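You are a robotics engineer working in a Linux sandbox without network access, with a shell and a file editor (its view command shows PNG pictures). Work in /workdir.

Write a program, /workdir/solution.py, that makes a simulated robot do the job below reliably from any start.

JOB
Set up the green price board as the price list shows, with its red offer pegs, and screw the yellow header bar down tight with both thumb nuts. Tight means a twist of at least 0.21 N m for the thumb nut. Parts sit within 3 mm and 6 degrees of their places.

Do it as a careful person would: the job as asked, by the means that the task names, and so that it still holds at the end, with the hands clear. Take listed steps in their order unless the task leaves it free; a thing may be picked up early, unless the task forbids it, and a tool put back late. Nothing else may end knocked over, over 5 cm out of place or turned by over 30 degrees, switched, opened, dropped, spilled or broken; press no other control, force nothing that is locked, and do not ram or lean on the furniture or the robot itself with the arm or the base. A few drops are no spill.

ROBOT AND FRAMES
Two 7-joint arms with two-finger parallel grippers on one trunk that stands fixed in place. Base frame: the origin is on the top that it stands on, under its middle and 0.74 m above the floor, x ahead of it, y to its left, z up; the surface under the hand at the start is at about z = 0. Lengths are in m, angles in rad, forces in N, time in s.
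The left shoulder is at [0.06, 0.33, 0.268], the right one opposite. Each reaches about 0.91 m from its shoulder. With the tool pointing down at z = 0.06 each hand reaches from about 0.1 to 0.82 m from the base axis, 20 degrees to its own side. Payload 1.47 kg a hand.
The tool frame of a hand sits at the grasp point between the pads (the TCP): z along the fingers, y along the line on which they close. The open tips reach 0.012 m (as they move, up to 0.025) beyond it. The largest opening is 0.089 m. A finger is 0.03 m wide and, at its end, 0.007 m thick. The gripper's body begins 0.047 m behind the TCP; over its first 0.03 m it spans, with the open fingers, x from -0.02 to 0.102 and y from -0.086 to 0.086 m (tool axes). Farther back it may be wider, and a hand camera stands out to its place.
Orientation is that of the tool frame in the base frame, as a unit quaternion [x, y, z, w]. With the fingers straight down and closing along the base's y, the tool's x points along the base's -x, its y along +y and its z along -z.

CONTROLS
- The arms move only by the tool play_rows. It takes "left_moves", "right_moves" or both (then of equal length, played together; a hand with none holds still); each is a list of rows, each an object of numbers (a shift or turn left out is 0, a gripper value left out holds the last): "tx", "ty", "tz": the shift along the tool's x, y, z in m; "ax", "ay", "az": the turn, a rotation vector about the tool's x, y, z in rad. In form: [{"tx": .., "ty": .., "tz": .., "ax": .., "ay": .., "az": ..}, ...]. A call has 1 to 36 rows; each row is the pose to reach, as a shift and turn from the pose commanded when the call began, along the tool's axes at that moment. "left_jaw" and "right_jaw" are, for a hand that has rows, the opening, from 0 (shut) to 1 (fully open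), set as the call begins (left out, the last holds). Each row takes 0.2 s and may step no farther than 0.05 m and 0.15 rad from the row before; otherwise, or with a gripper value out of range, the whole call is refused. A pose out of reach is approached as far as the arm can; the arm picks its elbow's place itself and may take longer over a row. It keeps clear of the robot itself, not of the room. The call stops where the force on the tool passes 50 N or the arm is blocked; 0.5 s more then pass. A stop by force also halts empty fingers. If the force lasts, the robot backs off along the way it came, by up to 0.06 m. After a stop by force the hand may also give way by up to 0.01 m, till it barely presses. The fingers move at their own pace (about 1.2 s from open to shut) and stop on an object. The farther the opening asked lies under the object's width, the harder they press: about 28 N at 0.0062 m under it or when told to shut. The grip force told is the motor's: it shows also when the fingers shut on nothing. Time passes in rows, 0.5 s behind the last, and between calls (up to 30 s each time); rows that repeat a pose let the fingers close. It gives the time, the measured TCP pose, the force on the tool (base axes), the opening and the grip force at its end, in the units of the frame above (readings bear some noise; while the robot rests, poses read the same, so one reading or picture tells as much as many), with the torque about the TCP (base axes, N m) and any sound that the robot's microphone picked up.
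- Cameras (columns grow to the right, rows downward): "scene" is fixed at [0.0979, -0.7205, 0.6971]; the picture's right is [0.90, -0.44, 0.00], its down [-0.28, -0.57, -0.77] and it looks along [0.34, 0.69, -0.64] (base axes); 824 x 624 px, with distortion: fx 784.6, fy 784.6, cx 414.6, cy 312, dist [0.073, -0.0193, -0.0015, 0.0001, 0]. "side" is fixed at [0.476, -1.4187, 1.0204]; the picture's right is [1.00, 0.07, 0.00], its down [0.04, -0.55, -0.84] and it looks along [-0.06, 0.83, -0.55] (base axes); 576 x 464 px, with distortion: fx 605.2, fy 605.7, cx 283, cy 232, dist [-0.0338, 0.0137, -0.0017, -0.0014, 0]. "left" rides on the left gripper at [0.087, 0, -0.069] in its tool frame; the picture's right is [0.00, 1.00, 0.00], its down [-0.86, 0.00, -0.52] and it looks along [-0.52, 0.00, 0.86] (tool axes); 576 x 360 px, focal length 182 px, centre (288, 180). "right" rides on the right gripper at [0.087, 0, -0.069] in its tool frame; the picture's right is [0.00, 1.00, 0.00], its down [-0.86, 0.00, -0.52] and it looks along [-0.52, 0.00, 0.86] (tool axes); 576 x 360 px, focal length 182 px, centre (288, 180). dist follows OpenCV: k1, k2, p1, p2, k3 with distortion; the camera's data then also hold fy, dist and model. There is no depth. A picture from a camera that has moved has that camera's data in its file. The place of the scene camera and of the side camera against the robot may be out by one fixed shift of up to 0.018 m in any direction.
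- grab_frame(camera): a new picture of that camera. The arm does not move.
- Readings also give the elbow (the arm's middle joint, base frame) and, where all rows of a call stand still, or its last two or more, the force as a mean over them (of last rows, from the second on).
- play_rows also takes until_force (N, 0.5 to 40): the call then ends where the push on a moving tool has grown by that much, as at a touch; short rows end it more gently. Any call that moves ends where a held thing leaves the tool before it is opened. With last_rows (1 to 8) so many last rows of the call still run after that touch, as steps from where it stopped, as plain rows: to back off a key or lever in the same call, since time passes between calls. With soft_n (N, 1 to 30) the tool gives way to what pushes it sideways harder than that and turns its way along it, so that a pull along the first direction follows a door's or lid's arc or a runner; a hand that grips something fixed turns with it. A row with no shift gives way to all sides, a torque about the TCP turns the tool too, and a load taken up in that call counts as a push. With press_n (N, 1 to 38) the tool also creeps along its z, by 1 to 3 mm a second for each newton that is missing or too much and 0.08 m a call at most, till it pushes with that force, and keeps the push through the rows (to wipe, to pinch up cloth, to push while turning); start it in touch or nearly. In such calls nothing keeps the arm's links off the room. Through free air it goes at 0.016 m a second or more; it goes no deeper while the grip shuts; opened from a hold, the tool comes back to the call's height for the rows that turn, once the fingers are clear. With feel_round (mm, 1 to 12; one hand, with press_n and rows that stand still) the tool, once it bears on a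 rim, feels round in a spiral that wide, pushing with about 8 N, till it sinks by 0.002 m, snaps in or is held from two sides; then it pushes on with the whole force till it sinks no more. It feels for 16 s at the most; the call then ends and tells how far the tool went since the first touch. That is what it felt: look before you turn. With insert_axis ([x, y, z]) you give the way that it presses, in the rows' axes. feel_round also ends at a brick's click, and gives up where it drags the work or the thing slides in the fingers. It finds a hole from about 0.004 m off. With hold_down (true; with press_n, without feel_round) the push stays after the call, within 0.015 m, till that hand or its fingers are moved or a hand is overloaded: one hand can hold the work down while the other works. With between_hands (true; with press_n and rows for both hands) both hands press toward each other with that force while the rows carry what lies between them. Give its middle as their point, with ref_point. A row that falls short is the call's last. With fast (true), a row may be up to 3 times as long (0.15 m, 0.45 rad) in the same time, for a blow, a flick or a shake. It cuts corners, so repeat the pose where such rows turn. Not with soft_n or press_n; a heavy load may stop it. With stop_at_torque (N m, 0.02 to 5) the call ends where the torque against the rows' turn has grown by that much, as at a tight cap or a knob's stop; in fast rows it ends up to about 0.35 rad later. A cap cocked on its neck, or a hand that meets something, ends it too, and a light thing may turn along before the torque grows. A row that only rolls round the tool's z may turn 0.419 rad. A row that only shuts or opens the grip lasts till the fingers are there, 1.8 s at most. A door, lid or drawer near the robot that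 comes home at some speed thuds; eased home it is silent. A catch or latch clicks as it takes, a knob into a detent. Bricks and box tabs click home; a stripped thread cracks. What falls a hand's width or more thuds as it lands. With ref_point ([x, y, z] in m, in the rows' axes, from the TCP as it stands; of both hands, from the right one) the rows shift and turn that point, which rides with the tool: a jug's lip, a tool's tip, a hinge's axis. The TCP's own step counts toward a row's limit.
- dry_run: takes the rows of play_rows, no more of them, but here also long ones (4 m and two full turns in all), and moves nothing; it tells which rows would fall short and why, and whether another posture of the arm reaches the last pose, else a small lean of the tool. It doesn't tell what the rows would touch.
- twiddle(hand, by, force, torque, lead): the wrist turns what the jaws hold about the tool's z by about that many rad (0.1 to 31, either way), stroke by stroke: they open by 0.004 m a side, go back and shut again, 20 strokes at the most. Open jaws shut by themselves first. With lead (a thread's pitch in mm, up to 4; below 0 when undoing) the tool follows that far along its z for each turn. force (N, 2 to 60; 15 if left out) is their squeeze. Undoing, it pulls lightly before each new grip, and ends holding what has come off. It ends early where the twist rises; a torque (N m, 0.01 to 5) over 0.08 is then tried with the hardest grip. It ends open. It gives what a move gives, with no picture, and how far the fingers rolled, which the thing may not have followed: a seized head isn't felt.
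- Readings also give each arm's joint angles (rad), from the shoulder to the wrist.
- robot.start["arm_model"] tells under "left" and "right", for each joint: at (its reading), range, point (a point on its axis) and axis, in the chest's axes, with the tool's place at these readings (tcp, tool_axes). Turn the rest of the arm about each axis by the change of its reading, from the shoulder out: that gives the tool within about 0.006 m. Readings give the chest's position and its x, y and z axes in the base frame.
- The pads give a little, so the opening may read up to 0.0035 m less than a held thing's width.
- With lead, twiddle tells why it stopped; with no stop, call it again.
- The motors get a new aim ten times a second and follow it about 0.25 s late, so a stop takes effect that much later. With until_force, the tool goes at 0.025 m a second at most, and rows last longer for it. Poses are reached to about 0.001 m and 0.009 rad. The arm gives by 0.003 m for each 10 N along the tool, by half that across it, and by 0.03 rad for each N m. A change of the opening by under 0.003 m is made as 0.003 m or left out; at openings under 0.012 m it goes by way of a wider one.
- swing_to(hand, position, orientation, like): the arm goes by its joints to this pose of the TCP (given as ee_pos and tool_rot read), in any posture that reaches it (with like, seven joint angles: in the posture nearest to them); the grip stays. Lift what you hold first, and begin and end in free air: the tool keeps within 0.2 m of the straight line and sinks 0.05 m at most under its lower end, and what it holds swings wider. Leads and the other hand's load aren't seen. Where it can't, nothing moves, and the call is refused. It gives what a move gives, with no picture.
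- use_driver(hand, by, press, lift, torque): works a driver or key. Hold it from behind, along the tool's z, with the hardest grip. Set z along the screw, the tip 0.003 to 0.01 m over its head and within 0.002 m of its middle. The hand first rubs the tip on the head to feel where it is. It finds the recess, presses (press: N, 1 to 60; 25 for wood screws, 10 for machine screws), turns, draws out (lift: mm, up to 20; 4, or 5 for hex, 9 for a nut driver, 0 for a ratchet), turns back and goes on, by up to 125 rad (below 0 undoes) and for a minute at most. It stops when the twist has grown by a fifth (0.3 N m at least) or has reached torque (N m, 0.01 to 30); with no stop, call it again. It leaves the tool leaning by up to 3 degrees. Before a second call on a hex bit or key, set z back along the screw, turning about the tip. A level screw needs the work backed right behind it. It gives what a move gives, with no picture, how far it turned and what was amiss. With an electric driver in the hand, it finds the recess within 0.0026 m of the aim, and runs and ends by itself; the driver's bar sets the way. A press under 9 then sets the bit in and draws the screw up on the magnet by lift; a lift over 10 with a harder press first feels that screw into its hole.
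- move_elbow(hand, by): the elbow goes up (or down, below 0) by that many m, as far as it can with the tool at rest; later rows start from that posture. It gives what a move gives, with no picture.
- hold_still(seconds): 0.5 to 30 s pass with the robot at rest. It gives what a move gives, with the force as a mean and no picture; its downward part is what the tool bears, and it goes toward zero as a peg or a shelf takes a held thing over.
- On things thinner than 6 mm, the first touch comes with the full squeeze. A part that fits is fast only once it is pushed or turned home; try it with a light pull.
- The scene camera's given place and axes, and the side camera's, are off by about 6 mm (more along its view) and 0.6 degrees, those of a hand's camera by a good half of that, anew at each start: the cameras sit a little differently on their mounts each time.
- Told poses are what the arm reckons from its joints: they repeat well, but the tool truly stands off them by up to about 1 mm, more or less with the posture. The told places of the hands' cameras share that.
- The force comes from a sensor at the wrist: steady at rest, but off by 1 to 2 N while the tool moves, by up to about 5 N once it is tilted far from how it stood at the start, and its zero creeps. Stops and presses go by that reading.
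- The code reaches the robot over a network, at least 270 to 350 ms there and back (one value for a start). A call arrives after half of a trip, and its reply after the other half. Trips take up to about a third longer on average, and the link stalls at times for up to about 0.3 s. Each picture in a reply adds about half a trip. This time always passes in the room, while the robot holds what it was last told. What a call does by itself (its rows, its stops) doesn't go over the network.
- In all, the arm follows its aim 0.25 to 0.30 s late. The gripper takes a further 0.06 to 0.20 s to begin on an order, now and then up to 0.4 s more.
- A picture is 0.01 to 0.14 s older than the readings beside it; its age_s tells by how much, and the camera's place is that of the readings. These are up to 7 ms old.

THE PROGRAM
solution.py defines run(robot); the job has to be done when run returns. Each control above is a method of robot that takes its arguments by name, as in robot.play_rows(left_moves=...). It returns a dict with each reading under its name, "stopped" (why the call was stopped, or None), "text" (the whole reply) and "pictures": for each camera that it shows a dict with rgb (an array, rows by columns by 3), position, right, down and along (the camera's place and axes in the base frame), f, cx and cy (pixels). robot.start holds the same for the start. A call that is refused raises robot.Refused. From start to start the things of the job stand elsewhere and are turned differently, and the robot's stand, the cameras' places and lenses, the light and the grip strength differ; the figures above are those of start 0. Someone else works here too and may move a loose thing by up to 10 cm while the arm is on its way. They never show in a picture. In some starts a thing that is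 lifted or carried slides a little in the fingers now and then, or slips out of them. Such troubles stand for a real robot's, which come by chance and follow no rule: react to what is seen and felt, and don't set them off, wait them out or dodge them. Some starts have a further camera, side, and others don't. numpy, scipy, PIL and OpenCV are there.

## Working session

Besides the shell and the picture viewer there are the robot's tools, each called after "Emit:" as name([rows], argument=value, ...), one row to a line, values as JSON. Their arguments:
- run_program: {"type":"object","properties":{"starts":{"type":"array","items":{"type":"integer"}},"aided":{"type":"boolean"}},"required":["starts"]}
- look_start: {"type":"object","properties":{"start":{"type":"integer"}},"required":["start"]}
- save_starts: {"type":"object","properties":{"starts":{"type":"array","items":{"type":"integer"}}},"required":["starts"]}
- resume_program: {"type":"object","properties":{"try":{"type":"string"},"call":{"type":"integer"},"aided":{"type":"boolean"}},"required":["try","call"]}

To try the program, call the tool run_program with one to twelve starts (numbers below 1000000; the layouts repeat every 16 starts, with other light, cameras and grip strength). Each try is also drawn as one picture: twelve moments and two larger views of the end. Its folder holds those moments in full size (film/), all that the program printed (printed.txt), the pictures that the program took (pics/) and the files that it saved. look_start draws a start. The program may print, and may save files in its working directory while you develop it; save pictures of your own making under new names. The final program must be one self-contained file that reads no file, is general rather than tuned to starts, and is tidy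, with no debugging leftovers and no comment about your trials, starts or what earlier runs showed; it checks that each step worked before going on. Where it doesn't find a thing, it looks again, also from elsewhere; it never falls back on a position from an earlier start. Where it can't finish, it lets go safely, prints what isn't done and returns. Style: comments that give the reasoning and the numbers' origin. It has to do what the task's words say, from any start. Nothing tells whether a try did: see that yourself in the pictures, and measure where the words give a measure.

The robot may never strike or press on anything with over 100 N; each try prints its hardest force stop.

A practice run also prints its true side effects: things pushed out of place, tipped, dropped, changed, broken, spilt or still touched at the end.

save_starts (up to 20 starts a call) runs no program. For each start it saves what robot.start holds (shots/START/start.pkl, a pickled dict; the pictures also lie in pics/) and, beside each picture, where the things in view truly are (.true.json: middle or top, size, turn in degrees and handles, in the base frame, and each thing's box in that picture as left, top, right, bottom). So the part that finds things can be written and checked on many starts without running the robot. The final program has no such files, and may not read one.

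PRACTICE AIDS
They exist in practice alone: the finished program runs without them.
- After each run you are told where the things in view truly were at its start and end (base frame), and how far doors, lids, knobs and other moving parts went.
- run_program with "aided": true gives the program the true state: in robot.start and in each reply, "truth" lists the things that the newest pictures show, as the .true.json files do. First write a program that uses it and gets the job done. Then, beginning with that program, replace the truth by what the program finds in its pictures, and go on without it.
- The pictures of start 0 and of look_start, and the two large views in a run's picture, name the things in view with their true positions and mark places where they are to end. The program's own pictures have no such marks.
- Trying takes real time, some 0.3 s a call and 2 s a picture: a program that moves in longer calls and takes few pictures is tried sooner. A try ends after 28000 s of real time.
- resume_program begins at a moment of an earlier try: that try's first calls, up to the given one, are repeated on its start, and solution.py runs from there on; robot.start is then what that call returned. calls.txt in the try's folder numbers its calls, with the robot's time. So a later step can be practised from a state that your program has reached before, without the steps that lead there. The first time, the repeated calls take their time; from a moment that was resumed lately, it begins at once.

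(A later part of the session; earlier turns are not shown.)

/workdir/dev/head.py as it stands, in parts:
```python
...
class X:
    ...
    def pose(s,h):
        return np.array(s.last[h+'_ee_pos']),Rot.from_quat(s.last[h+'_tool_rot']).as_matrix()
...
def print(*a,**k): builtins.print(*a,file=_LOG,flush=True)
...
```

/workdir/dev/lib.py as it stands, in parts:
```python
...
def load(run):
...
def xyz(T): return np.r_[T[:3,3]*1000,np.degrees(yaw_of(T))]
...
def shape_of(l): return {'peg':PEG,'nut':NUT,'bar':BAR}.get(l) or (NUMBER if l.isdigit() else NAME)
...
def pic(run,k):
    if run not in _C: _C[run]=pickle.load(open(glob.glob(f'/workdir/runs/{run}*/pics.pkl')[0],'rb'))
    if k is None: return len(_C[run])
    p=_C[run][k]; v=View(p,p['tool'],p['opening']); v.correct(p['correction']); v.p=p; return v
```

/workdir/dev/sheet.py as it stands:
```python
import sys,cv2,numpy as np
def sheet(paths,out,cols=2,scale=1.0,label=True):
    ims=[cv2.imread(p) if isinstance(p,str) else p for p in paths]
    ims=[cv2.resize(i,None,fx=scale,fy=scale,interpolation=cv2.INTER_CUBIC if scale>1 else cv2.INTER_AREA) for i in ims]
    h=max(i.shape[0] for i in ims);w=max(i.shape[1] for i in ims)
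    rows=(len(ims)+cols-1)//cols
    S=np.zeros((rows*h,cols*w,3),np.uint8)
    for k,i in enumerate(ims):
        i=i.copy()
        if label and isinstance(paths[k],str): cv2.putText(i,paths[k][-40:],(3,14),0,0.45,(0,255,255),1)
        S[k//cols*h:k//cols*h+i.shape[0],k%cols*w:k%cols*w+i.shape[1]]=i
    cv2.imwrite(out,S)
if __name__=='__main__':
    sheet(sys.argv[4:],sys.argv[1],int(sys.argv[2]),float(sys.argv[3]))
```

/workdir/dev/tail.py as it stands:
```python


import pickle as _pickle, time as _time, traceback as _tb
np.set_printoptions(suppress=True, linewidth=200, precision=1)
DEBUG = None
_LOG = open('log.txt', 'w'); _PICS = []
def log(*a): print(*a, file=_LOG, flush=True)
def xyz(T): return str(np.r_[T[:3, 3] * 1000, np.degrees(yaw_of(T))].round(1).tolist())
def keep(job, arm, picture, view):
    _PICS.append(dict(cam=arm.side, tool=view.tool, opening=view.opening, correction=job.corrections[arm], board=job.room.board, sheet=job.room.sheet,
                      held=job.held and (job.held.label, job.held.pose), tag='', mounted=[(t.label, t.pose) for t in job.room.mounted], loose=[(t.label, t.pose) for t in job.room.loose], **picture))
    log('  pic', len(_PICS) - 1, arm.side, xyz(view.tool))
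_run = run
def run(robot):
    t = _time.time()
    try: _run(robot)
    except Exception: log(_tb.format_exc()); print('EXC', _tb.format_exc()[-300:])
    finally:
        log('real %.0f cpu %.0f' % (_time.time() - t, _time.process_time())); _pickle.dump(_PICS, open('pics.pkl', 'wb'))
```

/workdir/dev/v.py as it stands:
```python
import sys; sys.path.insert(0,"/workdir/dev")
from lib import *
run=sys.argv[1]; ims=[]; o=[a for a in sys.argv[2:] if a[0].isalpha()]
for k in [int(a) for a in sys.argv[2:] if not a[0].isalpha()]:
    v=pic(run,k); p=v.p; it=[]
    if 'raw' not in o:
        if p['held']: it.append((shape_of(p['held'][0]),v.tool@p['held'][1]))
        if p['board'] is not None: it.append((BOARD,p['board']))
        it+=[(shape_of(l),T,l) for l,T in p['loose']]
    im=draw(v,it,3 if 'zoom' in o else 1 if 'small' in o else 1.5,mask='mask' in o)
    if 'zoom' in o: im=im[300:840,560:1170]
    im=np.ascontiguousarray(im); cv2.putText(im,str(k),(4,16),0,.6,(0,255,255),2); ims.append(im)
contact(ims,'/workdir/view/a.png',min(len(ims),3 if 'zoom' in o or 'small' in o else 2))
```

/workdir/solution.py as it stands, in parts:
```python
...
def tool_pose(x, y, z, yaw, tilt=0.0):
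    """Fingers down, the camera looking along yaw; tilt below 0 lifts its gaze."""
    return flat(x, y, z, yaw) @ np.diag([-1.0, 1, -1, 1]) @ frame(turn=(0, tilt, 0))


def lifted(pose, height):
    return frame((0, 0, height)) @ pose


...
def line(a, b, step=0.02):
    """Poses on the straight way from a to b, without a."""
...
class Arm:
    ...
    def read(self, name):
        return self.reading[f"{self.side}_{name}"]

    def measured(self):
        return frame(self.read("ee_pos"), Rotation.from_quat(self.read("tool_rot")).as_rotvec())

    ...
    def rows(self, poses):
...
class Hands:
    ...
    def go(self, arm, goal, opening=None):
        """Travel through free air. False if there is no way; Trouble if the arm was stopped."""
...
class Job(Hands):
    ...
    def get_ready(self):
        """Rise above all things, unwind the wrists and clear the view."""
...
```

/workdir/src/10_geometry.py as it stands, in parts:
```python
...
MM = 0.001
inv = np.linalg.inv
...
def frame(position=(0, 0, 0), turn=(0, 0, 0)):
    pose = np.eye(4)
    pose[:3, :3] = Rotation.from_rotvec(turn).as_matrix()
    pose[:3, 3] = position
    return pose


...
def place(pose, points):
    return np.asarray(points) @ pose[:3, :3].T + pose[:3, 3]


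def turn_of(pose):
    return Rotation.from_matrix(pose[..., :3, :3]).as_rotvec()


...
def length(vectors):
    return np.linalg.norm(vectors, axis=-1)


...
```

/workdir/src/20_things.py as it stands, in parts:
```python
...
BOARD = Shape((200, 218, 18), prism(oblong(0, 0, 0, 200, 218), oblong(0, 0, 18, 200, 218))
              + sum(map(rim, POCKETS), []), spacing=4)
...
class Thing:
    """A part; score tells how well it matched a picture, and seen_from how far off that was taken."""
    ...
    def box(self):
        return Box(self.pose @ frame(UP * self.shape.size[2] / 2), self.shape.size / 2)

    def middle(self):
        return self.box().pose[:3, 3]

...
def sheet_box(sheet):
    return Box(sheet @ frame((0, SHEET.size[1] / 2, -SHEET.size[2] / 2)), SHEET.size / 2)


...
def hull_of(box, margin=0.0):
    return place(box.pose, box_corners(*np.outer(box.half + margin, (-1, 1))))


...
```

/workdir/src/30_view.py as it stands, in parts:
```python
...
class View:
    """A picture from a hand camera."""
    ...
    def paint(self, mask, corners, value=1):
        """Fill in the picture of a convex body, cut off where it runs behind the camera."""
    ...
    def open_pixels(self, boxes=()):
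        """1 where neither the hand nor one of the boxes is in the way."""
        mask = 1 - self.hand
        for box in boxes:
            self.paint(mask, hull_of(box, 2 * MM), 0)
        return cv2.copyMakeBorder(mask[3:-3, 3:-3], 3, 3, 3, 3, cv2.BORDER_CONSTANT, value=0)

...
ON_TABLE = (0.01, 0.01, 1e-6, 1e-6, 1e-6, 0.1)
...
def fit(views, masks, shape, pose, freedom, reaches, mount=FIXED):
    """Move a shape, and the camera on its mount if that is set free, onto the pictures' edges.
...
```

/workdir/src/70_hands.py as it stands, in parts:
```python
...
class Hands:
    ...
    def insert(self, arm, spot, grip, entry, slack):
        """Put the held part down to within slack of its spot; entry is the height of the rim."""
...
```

View /workdir/start0/pics/000_scene.png

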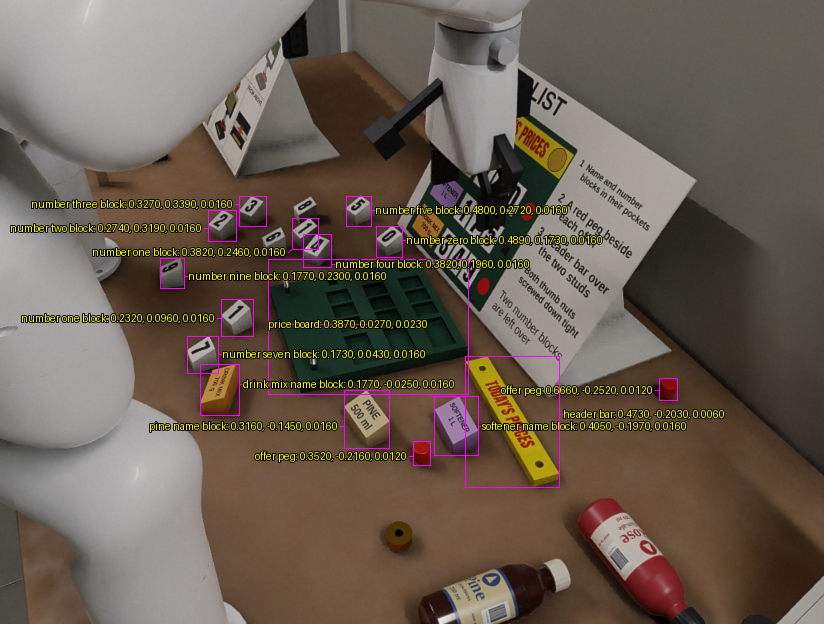

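```bash
cd /workdir && cat > /tmp/a.py <<'E'
import sys; sys.path.insert(0,'/workdir/dev')
from lib import *
n=pic('020',None)
print(pic('020',0).p.keys())
for k in range(16,60):
    v=pic('020',k); p=v.p
    m=inv(v.tool)@v.told
    s=''
    if p['held'] and p['board'] is not None:
        sh=shape_of(p['held'][0]); before=v.tool@p['held'][1]
        mask=v.open_pixels(); v.paint(mask,hull_of(Thing(None,sh,before).box(),8*MM))
        f=fit([v],[mask],sh,before,(.003,.003,.0002,.001,.001,.01),(3,2,1.2))
        g=fit([v],[mask],sh,f.pose,(.005,.005,.005,.001,.001,.01),(2,1.2,1.2))
        s='%s fixed %s free %s %.2f'%(p['held'][0],(inv(v.tool)@f.pose)[:3,3]*1000,(inv(v.tool)@g.pose)[:3,3]*1000,g.support)
    print(k,p['cam'],m[:3,3]*1000,p.get('age_s'),s)
E
python /tmp/a.py; grep -l dist shots/*/pics/*left.json shots/*/pics/*right.json | wc -l; cat shots/3/pics/*left.json | head -50 | tr -d '\n ' | cut -c1-600
```

```text
dict_keys(['cam', 'tool', 'opening', 'correction', 'board', 'sheet', 'held', 'tag', 'mounted', 'loose', 'position', 'right', 'down', 'along', 'f', 'cx', 'cy', 'age_s', 'rgb'])
16 left [ 86.86   1.6  -69.26] 0.034 
17 left [ 85.9    0.63 -69.42] 0.05 pine fixed [-1.15  0.48 34.88] free [ 0.5   0.5  33.31] 0.71
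18 left [ 85.59   0.18 -69.12] 0.03 pine fixed [-0.83  0.15 34.66] free [ 0.2   0.15 33.71] 0.70
19 left [ 85.49   0.23 -69.67] 0.039 
20 left [ 86.32   1.   -70.25] 0.026 
21 left [ 85.57   0.68 -68.87] 0.051 drink mix fixed [-0.06  0.51 35.02] free [ 0.1   0.53 34.87] 0.74
22 left [ 85.63   0.28 -69.11] 0.041 
23 left [ 87.07   0.69 -69.47] 0.03 
24 left [ 85.24  -0.5  -69.07] 0.054 5 fixed [-1.61 -0.71 35.48] free [-2.1  -0.72 35.97] 0.96
25 left [ 85.67   0.08 -69.17] 0.053 5 fixed [-1.53 -0.05 35.59] free [-1.71 -0.04 35.77] 0.96
26 left [ 85.73   0.13 -69.07] 0.028 
27 left [ 86.26   1.45 -69.17] 0.046 
28 left [ 85.54   0.37 -69.75] 0.026 0 fixed [-1.9   0.17 35.39] free [-2.65  0.11 36.17] 0.86
29 left [ 85.89   0.2  -69.72] 0.032 0 fixed [-1.43  0.34 35.51] free [-1.73  0.32 35.83] 0.87
30 left [ 86.26   0.04 -69.28] 0.032 
31 left [ 86.93   0.63 -69.48] 0.042 
32 left [ 85.95  -0.35 -69.42] 0.035 4 fixed [-0.59 -0.71 35.57] free [-1.99 -0.71 36.99] 0.87
33 left [ 85.81   0.69 -69.32] 0.033 4 fixed [-0.84  0.46 35.77] free [-1.67  0.49 36.59] 0.89
34 left [ 85.7    0.1  -68.82] 0.029 
35 left [ 86.37   1.18 -69.36] 0.041 
36 left [ 86.05   0.4  -69.54] 0.027 2 fixed [-1.38  0.05 35.23] free [-1.38  0.06 35.22] 0.87
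37 left [ 85.73   0.57 -69.24] 0.029 2 fixed [-1.4   0.19 35.3 ] free [-1.58  0.19 35.5 ] 0.86
38 left [ 85.72  -0.15 -69.8 ] 0.028 
39 left [ 87.32   0.99 -69.13] 0.042 
40 left [ 86.08   0.12 -69.41] 0.025 1 fixed [-2.29 -0.1  35.32] free [-2.81 -0.14 35.83] 0.88
41 left [ 85.53   0.4  -69.31] 0.054 1 fixed [-2.79  0.31 35.44] free [-3.02  0.3  35.69] 0.91
42 left [ 85.76  -0.02 -68.77] 0.053 1 fixed [-2.5  -0.13 35.65] free [-3.15 -0.21 36.36] 0.88
43 left [ 85.87   0.43 -69.45] 0.04 
44 left [ 87.07   0.72 -69.63] 0.04 
45 left [ 85.64  -0.05 -69.59] 0.023 1 fixed [-2.44 -0.18 35.32] free [-2.7  -0.2  35.61] 0.83
46 left [ 86.23   0.27 -68.9 ] 0.052 1 fixed [-1.9  -0.02 35.53] free [-2.47 -0.02 36.13] 0.88
47 left [ 85.49   0.08 -68.78] 0.045 
48 left [ 86.88   0.68 -69.5 ] 0.035 
49 left [ 86.05   0.92 -68.86] 0.034 3 fixed [ 0.84  0.7  35.14] free [ 0.74  0.68 35.24] 0.87
50 left [ 85.76   0.62 -69.29] 0.036 
51 left [ 87.84  -0.76 -69.01] 0.029 
52 left [ 86.79   1.37 -69.12] 0.046 7 fixed [-0.86  1.27 35.38] free [-1.45  1.28 36.02] 0.88
53 left [ 85.57   0.16 -69.58] 0.045 
54 left [ 87.47   0.22 -69.82] 0.028 
55 left [ 86.8    1.63 -69.45] 0.033 9 fixed [ 1.94  1.37 35.13] free [ 1.88  1.37 35.18] 0.98
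56 left [ 85.6    0.12 -69.31] 0.043 
57 left [ 87.73  -0.01 -69.48] 0.054 
58 right [ 86.25  -1.58 -69.16] 0.041 
59 right [ 87.44  -1.05 -68.78] 0.047 
0
{"position":[0.3155,0.229,0.3436],"right":[-0.0014,1.0,0.0012],"down":[0.8552,0.0006,0.5183],"along":[0.5183,0.0017,-0.8552],"f":181.9,"cx":288.0,"cy":180.0,"age_s":0.111}
```

```bash
cd /workdir && cat > /tmp/a.py <<'E'
import sys; sys.path.insert(0,'/workdir/dev')
from lib import *
for s in (0,1,2,3,8):
    S=pickle.load(open(f'shots/{s}/start.pkl','rb'))
    for h in ('left','right'):
        T=frame(S[h+'_ee_pos'],Rotation.from_quat(S[h+'_tool_rot']).as_rotvec())
        v=View(S['pictures'][h],T,0.088); m=inv(T)@v.told
        print(s,h,m[:3,3]*1000,turn_of(m)*1000,v.focal)
print(S.keys())
for k in range(16,40):
    v=pic('020',k); m=inv(v.tool)@v.told; print(k,m[:3,3]*1000,turn_of(m)*1000)
E
python /tmp/a.py; sed -n 1,12p runs/020_start8/calls.txt | cut -c1-200; ls runs/020_start8
```

```text
0 left [ 87.4    0.97 -69.3 ] [-425.17 -426.53 1529.74] 181.9
0 right [ 87.6    0.86 -69.2 ] [-424.61 -426.41 1527.63] 181.9
1 left [ 85.9   -0.27 -69.3 ] [-425.22 -425.56 1529.75] 181.9
1 right [ 85.4   -0.87 -69.4 ] [-425.53 -426.04 1529.72] 181.9
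2 left [ 86.3   0.7 -69.5] [-425.68 -426.6  1528.67] 181.9
2 right [ 86.3    0.43 -69.3 ] [-425.36 -427.03 1528.9 ] 181.9
3 left [ 86.06  -0.59 -69.37] [-424.67 -426.19 1528.97] 181.9
3 right [ 85.96  -1.03 -69.47] [-426.29 -426.07 1529.05] 181.9
8 left [ 87.6   -0.11 -69.2 ] [-426.31 -426.53 1529.67] 181.9
8 right [ 87.6   -0.12 -69.3 ] [-425.57 -426.09 1529.38] 181.9
dict_keys(['stopped', 'text', 'clock', 'left_ee_pos', 'left_tool_rot', 'left_force', 'left_ft_torque', 'left_opening', 'left_finger_force', 'left_joint angles', 'left_elbow', 'right_ee_pos', 'right_tool_rot', 'right_force', 'right_ft_torque', 'right_opening', 'right_finger_force', 'right_joint angles', 'right_elbow', 'chest position', 'chest axes', 'pictures', 'arm_model'])
16 [ 86.86   1.6  -69.26] [-424.59 -425.02 1530.78]
17 [ 85.9    0.63 -69.42] [-425.71 -427.42 1529.79]
18 [ 85.59   0.18 -69.12] [-424.04 -427.93 1526.83]
19 [ 85.49   0.23 -69.67] [-425.83 -426.33 1527.61]
20 [ 86.32   1.   -70.25] [-424.83 -424.26 1527.15]
21 [ 85.57   0.68 -68.87] [-424.34 -428.97 1531.01]
22 [ 85.63   0.28 -69.11] [-423.75 -427.96 1528.31]
23 [ 87.07   0.69 -69.47] [-427.23 -425.68 1528.51]
24 [ 85.24  -0.5  -69.07] [-424.15 -425.83 1530.79]
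25 [ 85.67   0.08 -69.17] [-424.34 -426.66 1528.93]
26 [ 85.73   0.13 -69.07] [-425.86 -427.45 1526.72]
27 [ 86.26   1.45 -69.17] [-423.35 -427.61 1526.75]
28 [ 85.54   0.37 -69.75] [-424.23 -426.42 1530.13]
29 [ 85.89   0.2  -69.72] [-424.76 -423.95 1528.48]
30 [ 86.26   0.04 -69.28] [-425.7  -427.69 1526.91]
31 [ 86.93   0.63 -69.48] [-428.   -426.45 1526.16]
32 [ 85.95  -0.35 -69.42] [-424.96 -426.77 1529.71]
33 [ 85.81   0.69 -69.32] [-424.67 -427.34 1527.16]
34 [ 85.7    0.1  -68.82] [-425.77 -428.15 1527.  ]
35 [ 86.37   1.18 -69.36] [-425.77 -425.37 1529.18]
36 [ 86.05   0.4  -69.54] [-424.98 -428.43 1529.45]
37 [ 85.73   0.57 -69.24] [-424.63 -428.27 1530.24]
38 [ 85.72  -0.15 -69.8 ] [-425.67 -425.97 1528.89]
39 [ 87.32   0.99 -69.13] [-423.92 -422.53 1525.94]
1 2.0 s play_rows
2 2.4 s dry_run
3 6.9 s play_rows
4 11.2 s play_rows
5 13.2 s play_rows
6 14.6 s move_elbow
7 15.0 s dry_run
8 19.5 s play_rows
9 23.8 s play_rows
10 25.0 s move_elbow
11 25.4 s dry_run
12 28.2 s play_rows
calls.txt
film
film.png
log.txt
pics
pics.pkl
printed.txt
solution.py
```

```bash
cd /workdir && cat > /tmp/a.py <<'E'
import sys; sys.path.insert(0,'/workdir/dev')
from lib import *
n=pic('020',None)
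for k in [19,22,26,30,34,38,43,47]+list(range(48,n)):
    v=pic('020',k); p=v.p; B=p['board']
    if length(v.eye-B[:3,3])>0.26: continue
    M=[Thing(l,shape_of(l),B@T) for l,T in p['mounted']]
    bl=[t.box() for t in M]+[sheet_box(p['sheet'])]
    if p['held']: bl.append(Thing('',shape_of(p['held'][0]),v.tool@p['held'][1]).box())
    m=v.open_pixels(bl)
    f=fit([v],[m],BOARD,B,ON_TABLE,(3,2,1.2)); g=fit([v],[m],BOARD,f.pose,(.01,)*3+(.02,)*3,(2,1.2,1.2))
    print(k,p['cam'],xyz(inv(B)@v.tool).round(0),'board sup %.2f %.2f'%(f.support,g.support),'6dof',(inv(f.pose)@g.pose)[:3,3]*1000,turn_of(inv(f.pose)@g.pose)*1000)
    s=''
    for l,T in p['mounted']:
        sh=shape_of(l); others=[t.box() for t in M if length(t.pose[:3,3]-(B@T)[:3,3])>.001 and length(t.middle()-v.eye)<length(place(B@T,[0,0,.016])-v.eye)]
        h=fit([v],[v.open_pixels(others)],sh,f.pose@T,ON_TABLE,(2,1.2,1.2))
        if h.support>.6: s+=' %s%s'%(l[:2],((inv(f.pose@T)@h.pose)[:2,3]*1000).round(1))
    print('     ',s)
E
python /tmp/a.py | head -70; python dev/v.py 020 24 26 36 zoom
```

```text
19 left [ -59.   26.  102. -177.] board sup 0.96 0.99 6dof [0.02 0.12 0.41] [ 1.66  0.38 -0.3 ]
       pi[-0.1 -0.1]
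22 left [-62. -81. 107. 179.] board sup 0.85 0.98 6dof [ 0.05 -0.08  0.59] [ 6.28 -2.16 -0.48]
       pi[-0.6  1. ] dr[-0.1 -0.3]
26 left [  50.  -30.  106. -180.] board sup 0.93 0.97 6dof [ 0.12 -0.13  0.51] [5.31 0.95 0.67]
       pi[-1.9  0. ] 5[-0.4 -0.1]
30 left [  47.   24.  106. -177.] board sup 0.98 0.98 6dof [ 0.06 -0.1   0.36] [ 5.58  1.04 -0.97]
       pi[ 0.5 -0.4] dr[ 0.8 -0.3] 5[-0.9 -0.3]
34 left [ 18. -82. 107. 180.] board sup 0.85 0.98 6dof [ 0.18 -0.19  0.66] [ 4.41 -3.63 -0.5 ]
       pi[-1.   0.5] dr[-0.4 -0.5] 5[-1.2  0.9] 0[-0.7  1.1]
38 left [ 16.  22. 106. 180.] board sup 0.89 0.93 6dof [0.07 0.03 0.51] [ 3.26 -1.4   0.38]
       dr[-0.2 -0.4] 5[-0.8 -0.3] 4[-0.2 -0.2]
43 left [-12.  23. 106. 179.] board sup 0.96 0.98 6dof [-0.02  0.02  0.37] [ 2.13 -0.07  0.48]
       pi[-1.1  0.1] dr[-0.3 -0.2] 5[-0.1 -0.1] 0[-0.4  0.2] 4[-0.7 -0.3] 1[-1.6  0.6]
47 left [ -11.  -30.  107. -180.] board sup 0.87 0.98 6dof [-0.03 -0.07  0.59] [ 5.51 -2.95  1.33]
       pi[-0.5  0.7] dr[ 0.2 -0.8] 5[-0.6  0.5] 0[-0.2  0.7] 4[-1.1 -0.4] 2[-0.8  0.7] 1[-1.4  1. ]
48 left [-45. 148.  96. 102.] board sup 0.88 0.87 6dof [-0.08 -0.02  0.15] [-1.96 -1.48 -0.69]
       pi[-0.2 -0.4]
49 left [   7.   78.  105. -180.] board sup 0.97 0.97 6dof [0.02 0.02 0.15] [ 2.42 -0.25 -0.19]
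       pi[-0.4 -0.9] dr[0.3 0.2] 5[-0.3 -0.1] 4[-0.3 -0. ] 2[-1.  -0.3] 1[-1.8  0.2] 1[-1.1 -0.4]
50 left [  -0.   79.  118. -180.] board sup 0.98 1.00 6dof [ 0.01 -0.01  0.09] [ 3.4  -1.2   0.09]
       pi[ 0.8 -0.7] dr[0.1 0. ] 5[-0.4 -0.2] 0[-0.4 -0.7] 4[-0.3  0. ] 2[-0.6 -0.7] 1[-1.1 -0.3] 1[0.4 0.2]
52 left [  0.  79. 106.  90.] board sup 0.90 0.96 6dof [-0.18  0.09  0.51] [ 3.93 -3.48  0.68]
       pi[-0.5  0.3] 5[0.3 0.5] 0[0.3 0.3] 2[0.3 0.4] 1[-0.1  0.3] 1[0.  0.8]
53 left [  0.  78. 118. 180.] board sup 0.98 0.98 6dof [0.01 0.01 0.13] [ 2.07 -0.88  0.08]
       pi[ 0.7 -0.8] dr[ 0.1 -0.1] 5[-0.2 -0.2] 0[ 0.  -0.5] 4[-0.2 -0. ] 2[-0.5 -1. ] 1[0.4 0.2]
55 left [  1.  72. 105.  90.] board sup 0.80 0.94 6dof [-0.51 -0.16  0.61] [ 2.02 -3.78 -1.49]
       pi[-0.6  0.5] 5[-0.1  0.4] 0[0.3 0.4] 1[-0.3  0.3] 1[-0.2  0.9]
56 left [   1.   78.  118. -180.] board sup 0.95 0.98 6dof [0.07 0.22 0.58] [ 2.23 -2.84  0.77]
       pi[ 0.4 -0.7] dr[-0.  -0.2] 5[-0.2 -0.2] 0[-0.2 -0.5] 4[-0.4 -0.3] 2[-0.5 -0.5] 1[0.3 0.1]
57 left [ 119. -101.   98.   -0.] board sup 0.89 0.97 6dof [-0.32 -0.13  0.17] [ 0.19 -5.58  0.7 ]
       5[0.1 0.9] 0[0.  0.8] 4[-0.1 -0.1] 2[0.1 1. ]
```

View /workdir/view/a.png

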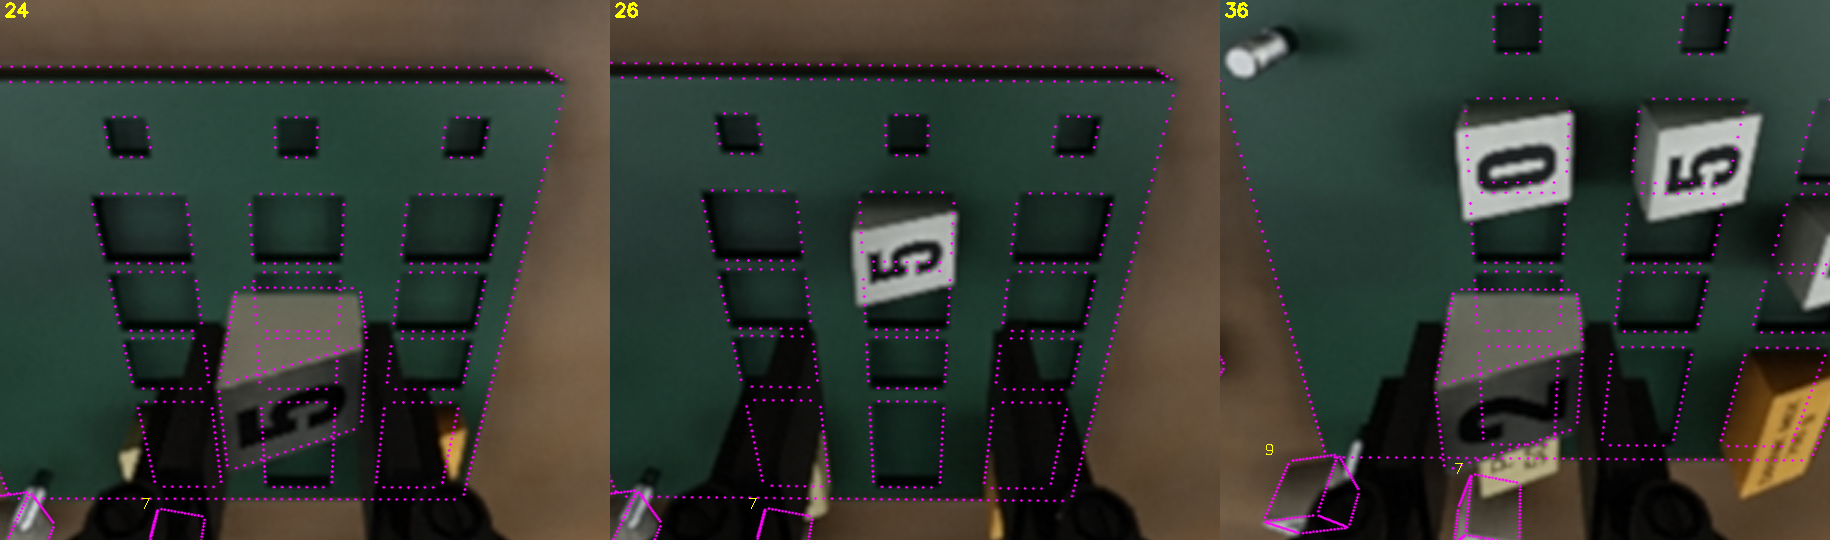

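```bash
cd /workdir && cat > dev/build.py <<'E'
import glob,sys
s=''.join(open(f).read() for f in sorted(glob.glob('/workdir/src/*.py')))
if 'final' in sys.argv: s=''.join(l for l in s.splitlines(True) if '#DBG' not in l)
else:
    for a in sys.argv[1:]: s+='\n\n'+open(a).read()
    s+=open('/workdir/dev/tail.py').read()
open('/workdir/solution.py','w').write(s); compile(s,'solution.py','exec'); print(len(s.splitlines()),'lines')
E
mkdir -p exp && cat > exp/settle.py <<'E'
def run(robot):
    J=Job(robot); J.get_ready(); arm=J.arms[0]
    def err(g): 
        e=inv(g)@arm.measured(); return '%s %s'%((e[:3,3]*1000).round(2).tolist(),(turn_of(e)*1000).round(1).tolist())
    def raw(goal,cur,poses,**o):
        arm.aim=cur; arm.reading=robot.play_rows(left_moves=arm.rows(np.array(poses)),**o); arm.aim=goal
    for n,(x,y,yaw) in enumerate([(.3,.05,3.0),(.35,.25,1.5),(.25,0.0,3.2),(.33,0.1,0.0)]):
        g=tool_pose(x,y,.13,yaw); J.go(arm,g,0.04); log('go',err(g),'aim',(inv(g)@arm.aim)[:3,3]*1000,arm.reading['clock'])
        # the commanded pose is taken to be g
        for i in range(3):
            r=robot.grab_frame(camera='left'); p=r['pictures']['left']; 
            if i==0 and n==0: log([k for k in r])
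            log('   cam',(np.array(p['position'])*1000).round(2).tolist())
        for i in range(3): raw(g,g,[g]); log('  stay',err(g),arm.reading['clock'])
        h=lifted(g,-.05); raw(h,g,line(g,h,.02)); log(' down fast',err(h))
        for i in range(2): raw(h,h,[h]); log('  stay',err(h))
        g=h
        for d in ((.0005,0,0),(.0005,0,0),(-.0005,0,0),(0,.0005,0),(0,-.001,0)):
            h=g@frame(d); raw(h,g,[h]); log('  step',d,err(h)); g=h
        h=lifted(g,-.012); raw(h,g,line(g,h,.003),until_force=4); log(' down slow',err(h))
        raw(h,h,[h]); log('  stay',err(h))
        g=h;h=lifted(g,.06); raw(h,g,line(g,h,.02)); log(' up',err(h))
E
python dev/build.py exp/settle.py
```

```text
1441 lines
```

Emit:
run_program(starts=[8])

```text
start 8: the program ran to its end; ended at 119 s after 88 calls; force stops 0; side effects: none; picture: runs/021_start8/film.png
truly, at the start (base frame, m): price board middle [0.286, 0.022, 0.023], turned 5.0 degrees; pine name block middle [0.304, -0.154, 0.016], turned -95.0 degrees; number one block middle [0.349, 0.234, 0.016], turned -80.0 degrees; number two block middle [0.314, 0.354, 0.016], turned -58.0 degrees; number zero block middle [0.404, 0.174, 0.016], turned -98.0 degrees; offer peg middle [0.068, -0.082, 0.012], turned -153.0 degrees; softener name block middle [0.437, -0.063, 0.016], turned -84.0 degrees; number one block middle [0.296, 0.199, 0.016], turned -88.0 degrees; number seven block middle [0.13, 0.045, 0.016], turned -101.0 degrees; number five block middle [0.408, 0.262, 0.016], turned -100.0 degrees; drink mix name block middle [0.218, -0.165, 0.016], turned -56.0 degrees; number three block middle [0.22, 0.185, 0.016], turned -73.0 degrees; number four block middle [0.354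, 0.18, 0.016], turned -94.0 degrees; number nine block middle [0.136, 0.131, 0.016], turned -73.0 degrees; offer peg middle [0.353, -0.217, 0.012], turned -98.0 degrees; header bar middle [0.432, -0.242, 0.006], turned -84.0 degrees
truly, at the end (base frame, m): price board middle [0.286, 0.022, 0.023], turned 5.0 degrees; pine name block middle [0.304, -0.154, 0.016], turned -95.0 degrees; number one block middle [0.349, 0.234, 0.016], turned -80.0 degrees; number two block middle [0.314, 0.354, 0.016], turned -58.0 degrees; number zero block middle [0.404, 0.174, 0.016], turned -98.0 degrees; offer peg middle [0.068, -0.082, 0.012], turned -153.0 degrees; softener name block middle [0.437, -0.063, 0.016], turned -84.0 degrees; number one block middle [0.296, 0.199, 0.016], turned -88.0 degrees; number seven block middle [0.13, 0.045, 0.016], turned -101.0 degrees; number five block middle [0.408, 0.262, 0.016], turned -100.0 degrees; drink mix name block middle [0.218, -0.165, 0.016], turned -56.0 degrees; number three block middle [0.22, 0.185, 0.016], turned -73.0 degrees; number four block middle [0.354, 0.18, 0.016], turned -94.0 degrees; number nine block middle [0.136, 0.131, 0.016], turned -73.0 degrees; offer peg middle [0.353, -0.217, 0.012], turned -98.0 degrees; header bar middle [0.432, -0.242, 0.006], turned -84.0 degrees
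```

```bash
cd /workdir && cat runs/021*/log.txt | cut -c1-200
```

```text
  elbow [ 1.1 -0.3 -0.5  2.  -0.1  1.5 -1.8]
  elbow [-0.5 -0.8 -0.2  2.3 -0.1  1.6  1.7]
  elbow [ 0.4 -0.2  0.5  2.5  0.1  0.8  0.6]
go [-0.07, 0.21, 0.1] [-2.1, -1.9, 2.6] aim [0. 0. 0.] 31.6
['stopped', 'text', 'taken', 'pictures']
   cam [384.7, 37.0, 199.3]
   cam [384.7, 36.9, 199.4]
   cam [384.7, 37.0, 199.4]
  stay [-0.06, 0.31, -0.1] [-2.1, -1.9, 2.6] 34.3
  stay [-0.06, 0.31, 0.0] [-2.1, -1.9, 2.6] 35.4
  stay [-0.06, 0.31, 0.0] [-2.1, -1.9, 2.6] 36.4
 down fast [0.06, 0.4, -0.3] [-2.1, -1.9, 2.6]
  stay [-0.08, 0.11, 0.0] [-2.1, -1.9, 2.6]
  stay [-0.08, 0.11, 0.1] [-2.1, -1.9, 2.6]
  step (0.0005, 0, 0) [0.56, -0.35, -0.1] [-2.1, -1.9, 2.6]
  step (0.0005, 0, 0) [-0.04, -0.34, -0.1] [-2.1, -1.9, 2.6]
  step (-0.0005, 0, 0) [0.46, -0.34, -0.1] [-2.1, -1.9, 2.6]
  step (0, 0.0005, 0) [0.65, 0.45, -0.1] [-2.1, -1.9, 2.6]
  step (0, -0.001, 0) [0.26, 0.19, 0.2] [-2.1, -1.9, 2.6]
 down slow [0.33, -0.02, 0.1] [-4.1, -1.7, 2.6]
  stay [0.24, -0.01, 0.0] [-4.1, -1.7, 2.6]
 up [-0.02, 0.33, 0.2] [-4.0, 0.3, 2.6]
go [-0.09, 0.11, 0.9] [1.5, 1.4, 1.4] aim [0. 0. 0.] 53.2
   cam [343.0, 163.0, 198.9]
   cam [343.1, 162.9, 198.9]
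   cam [343.0, 162.9, 198.9]
  stay [0.29, -0.12, 0.7] [1.5, 1.4, -2.9] 55.9
  stay [0.29, -0.12, 0.7] [2.8, -0.1, -2.9] 57.0
  stay [0.29, -0.12, 0.7] [1.5, 1.4, -2.9] 58.0
 down fast [-0.03, -0.4, 0.2] [0.1, 2.8, -1.5]
  stay [0.28, -0.32, 0.3] [1.5, 1.4, -1.5]
  stay [0.28, -0.32, 0.3] [1.5, 1.4, -1.5]
  step (0.0005, 0, 0) [-0.23, -0.42, 0.3] [1.5, 1.4, -1.5]
  step (0.0005, 0, 0) [0.25, -0.69, 0.3] [1.5, 1.4, -1.5]
  step (-0.0005, 0, 0) [-0.03, -0.43, 0.2] [1.5, 1.4, -1.5]
  step (0, 0.0005, 0) [-0.02, -0.83, 0.3] [1.5, 1.4, -1.5]
  step (0, -0.001, 0) [-0.02, 0.17, 0.3] [1.5, 1.4, -1.5]
 down slow [0.24, -0.35, 0.1] [1.5, 1.4, -2.9]
  stay [0.15, -0.25, 0.1] [1.5, 1.4, -1.5]
 up [0.04, -0.34, 0.4] [2.8, -0.1, -1.5]
go [-0.53, 0.47, 0.5] [1.9, 2.1, 2.4] aim [-0. -0.  0.] 75.5
   cam [335.6, 4.3, 198.7]
   cam [335.7, 4.5, 198.7]
   cam [335.7, 4.5, 198.7]
  stay [-0.12, 0.29, 0.5] [0.1, -2.0, 2.4] 78.2
  stay [-0.11, 0.19, 0.5] [0.1, -2.0, 2.4] 79.3
  stay [-0.12, 0.29, 0.5] [0.1, -2.0, 2.4] 80.3
 down fast [-0.22, 0.29, 0.0] [2.1, -3.9, 2.4]
  stay [-0.21, 0.19, 0.1] [0.1, -2.0, 2.4]
  stay [-0.22, 0.29, 0.0] [0.1, -2.0, 2.4]
  step (0.0005, 0, 0) [0.4, 0.05, 0.2] [0.1, -2.0, 2.4]
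  step (0.0005, 0, 0) [-0.21, 0.15, 0.2] [0.1, -2.0, 2.4]
  step (-0.0005, 0, 0) [0.29, 0.15, 0.2] [0.1, -2.0, 2.4]
  step (0, 0.0005, 0) [0.29, -0.35, 0.2] [0.1, -2.0, 2.4]
  step (0, -0.001, 0) [0.25, -0.36, 0.1] [0.1, -2.0, 2.4]
 down slow [0.32, 0.15, 0.0] [0.1, -4.0, 2.4]
  stay [0.22, 0.24, -0.2] [0.1, -2.0, 2.4]
 up [0.02, 0.13, -0.1] [0.1, -2.0, 2.4]
go [0.2, 0.2, 0.3] [-2.0, 4.0, 4.0] aim [0. 0. 0.] 100.6
   cam [242.6, 99.7, 199.4]
   cam [242.6, 99.6, 199.4]
   cam [242.6, 99.7, 199.4]
  stay [0.0, -0.1, 0.0] [-2.0, 2.0, 0.0] 103.3
  stay [0.0, -0.1, 0.0] [-2.0, 2.0, 0.0] 104.3
  stay [0.0, -0.1, 0.0] [-2.0, 2.0, 0.0] 105.4
 down fast [0.0, 0.0, 0.0] [-2.0, 4.0, 0.0]
  stay [-0.1, 0.0, -0.3] [-2.0, 2.0, 0.0]
  stay [-0.1, 0.0, -0.3] [-2.0, 2.0, 0.0]
  step (0.0005, 0, 0) [-0.6, 0.0, -0.3] [-2.0, 2.0, 0.0]
  step (0.0005, 0, 0) [0.0, -0.1, 0.0] [-2.0, 2.0, 0.0]
  step (-0.0005, 0, 0) [-0.5, -0.1, -0.2] [-2.0, 2.0, 0.0]
  step (0, 0.0005, 0) [-0.5, -0.6, -0.2] [-2.0, 2.0, 0.0]
  step (0, -0.001, 0) [-0.6, -0.5, 0.0] [-2.0, 2.0, 0.0]
 down slow [-0.1, -0.2, 0.0] [-2.0, 2.0, 0.0]
  stay [0.0, -0.2, 0.0] [-2.0, 2.0, 0.0]
 up [0.0, 0.0, -0.4] [2.0, -2.0, 0.0]
real 85 cpu 2
```

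```bash
cd /workdir && cat > exp/settle.py <<'E'
def run(robot):
    J=Job(robot); J.get_ready(); arm=J.arms[0]
    def err(g): 
        e=inv(g)@arm.measured(); return '%s -> %s %s'%((g[:3,3]*1000).round(2).tolist(),(arm.measured()[:3,3]*1000).round(2).tolist(),(turn_of(e)*1000).round(1).tolist())
    def raw(goal,cur,poses,**o):
        arm.aim=cur; arm.reading=robot.play_rows(left_moves=arm.rows(np.array(poses)),**o); arm.aim=goal
    g=tool_pose(.3,.05,.13,2.5); J.go(arm,g,0.04); log('go',err(g))
    for o in ({},dict(until_force=4),dict(soft_n=10)):
        log(o)
        for i in range(8):
            h=frame((.00025,-.00015,0.0002))@g; raw(h,g,[h],**o); log('  step',err(h)); g=h
    log(arm.reading['text'])
    log('turns')
    for i in range(10):
        h=g@frame(turn=(.002,.001,0)); raw(h,g,[h]); log('  turn',err(h),arm.reading['left_tool_rot']); g=h
    r=robot.grab_frame(camera='left'); log(r['text'],r['taken'])
E
python dev/build.py exp/settle.py
```

```text
1435 lines
```

Emit:
run_program(starts=[8])

```text
start 8: the program ran to its end; ended at 70 s after 49 calls; force stops 0; side effects: none; picture: runs/022_start8/film.png
truly, at the start (base frame, m): price board middle [0.286, 0.022, 0.023], turned 5.0 degrees; pine name block middle [0.304, -0.154, 0.016], turned -95.0 degrees; number one block middle [0.349, 0.234, 0.016], turned -80.0 degrees; number two block middle [0.314, 0.354, 0.016], turned -58.0 degrees; number zero block middle [0.404, 0.174, 0.016], turned -98.0 degrees; offer peg middle [0.068, -0.082, 0.012], turned -153.0 degrees; softener name block middle [0.437, -0.063, 0.016], turned -84.0 degrees; number one block middle [0.296, 0.199, 0.016], turned -88.0 degrees; number seven block middle [0.13, 0.045, 0.016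], turned -101.0 degrees; number five block middle [0.408, 0.262, 0.016], turned -100.0 degrees; drink mix name block middle [0.218, -0.165, 0.016], turned -56.0 degrees; number three block middle [0.22, 0.185, 0.016], turned -73.0 degrees; number four block middle [0.354, 0.18, 0.016], turned -94.0 degrees; number nine block middle [0.136, 0.131, 0.016], turned -73.0 degrees; offer peg middle [0.353, -0.217, 0.012], turned -98.0 degrees; header bar middle [0.432, -0.242, 0.006], turned -84.0 degrees
truly, at the end (base frame, m): price board middle [0.286, 0.022, 0.023], turned 5.0 degrees; pine name block middle [0.304, -0.154, 0.016], turned -95.0 degrees; number one block middle [0.349, 0.234, 0.016], turned -80.0 degrees; number two block middle [0.314, 0.354, 0.016], turned -58.0 degrees; number zero block middle [0.404, 0.174, 0.016], turned -98.0 degrees; offer peg middle [0.068, -0.082, 0.012], turned -153.0 degrees; softener name block middle [0.437, -0.063, 0.016], turned -84.0 degrees; number one block middle [0.296, 0.199, 0.016], turned -88.0 degrees; number seven block middle [0.13, 0.045, 0.016], turned -101.0 degrees; number five block middle [0.408, 0.262, 0.016], turned -100.0 degrees; drink mix name block middle [0.218, -0.165, 0.016], turned -56.0 degrees; number three block middle [0.22, 0.185, 0.016], turned -73.0 degrees; number four block middle [0.354, 0.18, 0.016], turned -94.0 degrees; number nine block middle [0.136, 0.131, 0.016], turned -73.0 degrees; offer peg middle [0.353, -0.217, 0.012], turned -98.0 degrees; header bar middle [0.432, -0.242, 0.006], turned -84.0 degrees
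```

```bash
cd /workdir && cat runs/022*/log.txt | cut -c1-400
```

```text
  elbow [ 1.  -0.3 -0.5  2.  -0.1  1.5 -1.8]
  elbow [-0.5 -0.8 -0.2  2.3 -0.1  1.6  1.8]
  elbow [ 0.2 -0.2  0.7  2.5  0.2  0.8  0.1]
go [300.0, 50.0, 130.0] -> [299.8, 50.1, 129.7] [-4.4, -0.6, 1.3]
{}
  step [300.25, 49.85, 130.2] -> [299.8, 50.1, 129.6] [-4.4, -0.6, 1.3]
  step [300.5, 49.7, 130.4] -> [300.9, 49.2, 130.4] [-4.4, -0.6, -0.6]
  step [300.75, 49.55, 130.6] -> [300.9, 49.2, 130.4] [-4.4, -0.6, 1.3]
  step [301.0, 49.4, 130.8] -> [300.9, 49.2, 130.4] [-4.4, -0.6, 1.3]
  step [301.25, 49.25, 131.0] -> [300.9, 49.2, 130.4] [-4.4, -0.6, 1.3]
  step [301.5, 49.1, 131.2] -> [301.2, 48.3, 131.4] [-4.4, -0.6, 1.3]
  step [301.75, 48.95, 131.4] -> [302.1, 48.4, 131.5] [-4.4, -0.6, 1.3]
  step [302.0, 48.8, 131.6] -> [302.0, 48.4, 131.5] [-4.4, -0.6, 1.3]
{'until_force': 4}
  step [302.25, 48.65, 131.8] -> [302.0, 48.4, 131.5] [-4.4, -0.6, 1.3]
  step [302.5, 48.5, 132.0] -> [302.0, 48.4, 131.5] [-4.4, -0.6, 1.3]
  step [302.75, 48.35, 132.2] -> [302.1, 47.5, 132.3] [-4.4, -0.6, 1.3]
  step [303.0, 48.2, 132.4] -> [303.2, 47.6, 132.1] [-4.4, -0.6, 1.3]
  step [303.25, 48.05, 132.6] -> [303.1, 47.6, 132.1] [-4.4, -0.6, 1.3]
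  step [303.5, 47.9, 132.8] -> [303.1, 47.6, 132.1] [-4.4, -0.6, 1.3]
  step [303.75, 47.75, 133.0] -> [303.4, 46.7, 133.4] [-4.4, -0.6, 1.3]
  step [304.0, 47.6, 133.2] -> [303.3, 46.8, 133.2] [-4.4, -0.6, 1.3]
{'soft_n': 10}
  step [304.25, 47.45, 133.4] -> [304.3, 47.0, 133.1] [-4.4, -0.6, 1.3]
  step [304.5, 47.3, 133.6] -> [304.2, 47.0, 133.1] [-4.4, -0.6, 1.3]
  step [304.75, 47.15, 133.8] -> [304.2, 47.0, 133.1] [-4.4, -0.6, 1.3]
  step [305.0, 47.0, 134.0] -> [304.5, 45.8, 134.2] [-4.4, -0.6, 1.3]
  step [305.25, 46.85, 134.2] -> [304.5, 45.9, 134.2] [-4.4, -0.6, 1.3]
  step [305.5, 46.7, 134.4] -> [305.5, 46.2, 134.1] [-4.4, -0.6, 1.3]
  step [305.75, 46.55, 134.6] -> [305.4, 46.2, 134.2] [-4.4, -0.6, 1.3]
  step [306.0, 46.4, 134.8] -> [305.9, 45.1, 135.4] [-3.8, 1.3, -0.6]
clock: 58.8
left_ee_pos: [0.3059, 0.0451, 0.1354]
left_tool_rot: [0.949, -0.315, 0.0, 0.002]
left_force: [-0.2, 0.1, 0.2]
left_ft_torque: [0.0, -0.02, 0.01]
left_opening: 0.0396
left_finger_force: 0.1
left_joint angles: [0.183, -0.222, 0.672, 2.515, 0.194, 0.81, 0.066]
left_elbow: [0.0301, 0.302, 0.5631]
right_ee_pos: [0.2296, -0.4994, 0.3499]
right_tool_rot: [-0.384, 0.924, 0.001, 0.001]
right_force: [0.1, -0.5, 0.0]
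right_ft_torque: [0.08, 0.01, 0.0]
right_opening: 0.0888
right_finger_force: 0.1
right_joint angles: [-0.473, -0.827, -0.183, 2.344, -0.133, 1.62, 1.751]
right_elbow: [-0.105, -0.2562, 0.5041]
left joints allow a turn about the tool's z of: [3.142, -3.665]
chest position: [0.0001, -0.0, 0.2681]
chest axes: [[1.0, 0.0, 0.0], [0.0, 1.0, 0.0], [0.0, 0.0, 1.0]]
turns
  turn [306.0, 46.4, 134.8] -> [305.8, 45.1, 135.2] [-5.8, 0.3, 1.3] [0.949, -0.316, 0.0, 0.002]
  turn [306.0, 46.4, 134.8] -> [305.7, 45.1, 135.2] [-0.2, 3.1, 1.3] [0.949, -0.316, 0.003, -0.001]
  turn [306.0, 46.4, 134.8] -> [305.7, 45.1, 135.2] [-2.2, 2.1, 1.3] [0.949, -0.316, 0.003, -0.001]
  turn [306.0, 46.4, 134.8] -> [305.7, 45.1, 135.2] [-4.2, 1.1, 1.3] [0.949, -0.316, 0.003, -0.001]
  turn [306.0, 46.4, 134.8] -> [305.7, 45.1, 135.2] [-6.2, 0.1, 1.3] [0.949, -0.316, 0.003, -0.001]
  turn [306.0, 46.4, 134.8] -> [305.5, 45.0, 135.2] [-1.9, 5.4, 1.2] [0.949, -0.316, 0.007, -0.003]
  turn [306.0, 46.4, 134.8] -> [305.6, 45.1, 135.2] [-3.9, 4.4, 1.2] [0.949, -0.316, 0.007, -0.003]
  turn [306.0, 46.4, 134.8] -> [305.6, 45.1, 135.2] [-5.9, 3.4, 1.2] [0.949, -0.316, 0.007, -0.003]
  turn [306.0, 46.4, 134.8] -> [305.5, 45.0, 135.1] [4.7, 2.4, 1.3] [0.949, -0.316, 0.009, -0.009]
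  turn [306.0, 46.4, 134.8] -> [305.6, 45.3, 135.1] [2.7, 1.4, 1.3] [0.949, -0.316, 0.009, -0.009]
taken 
real 45 cpu 1
```

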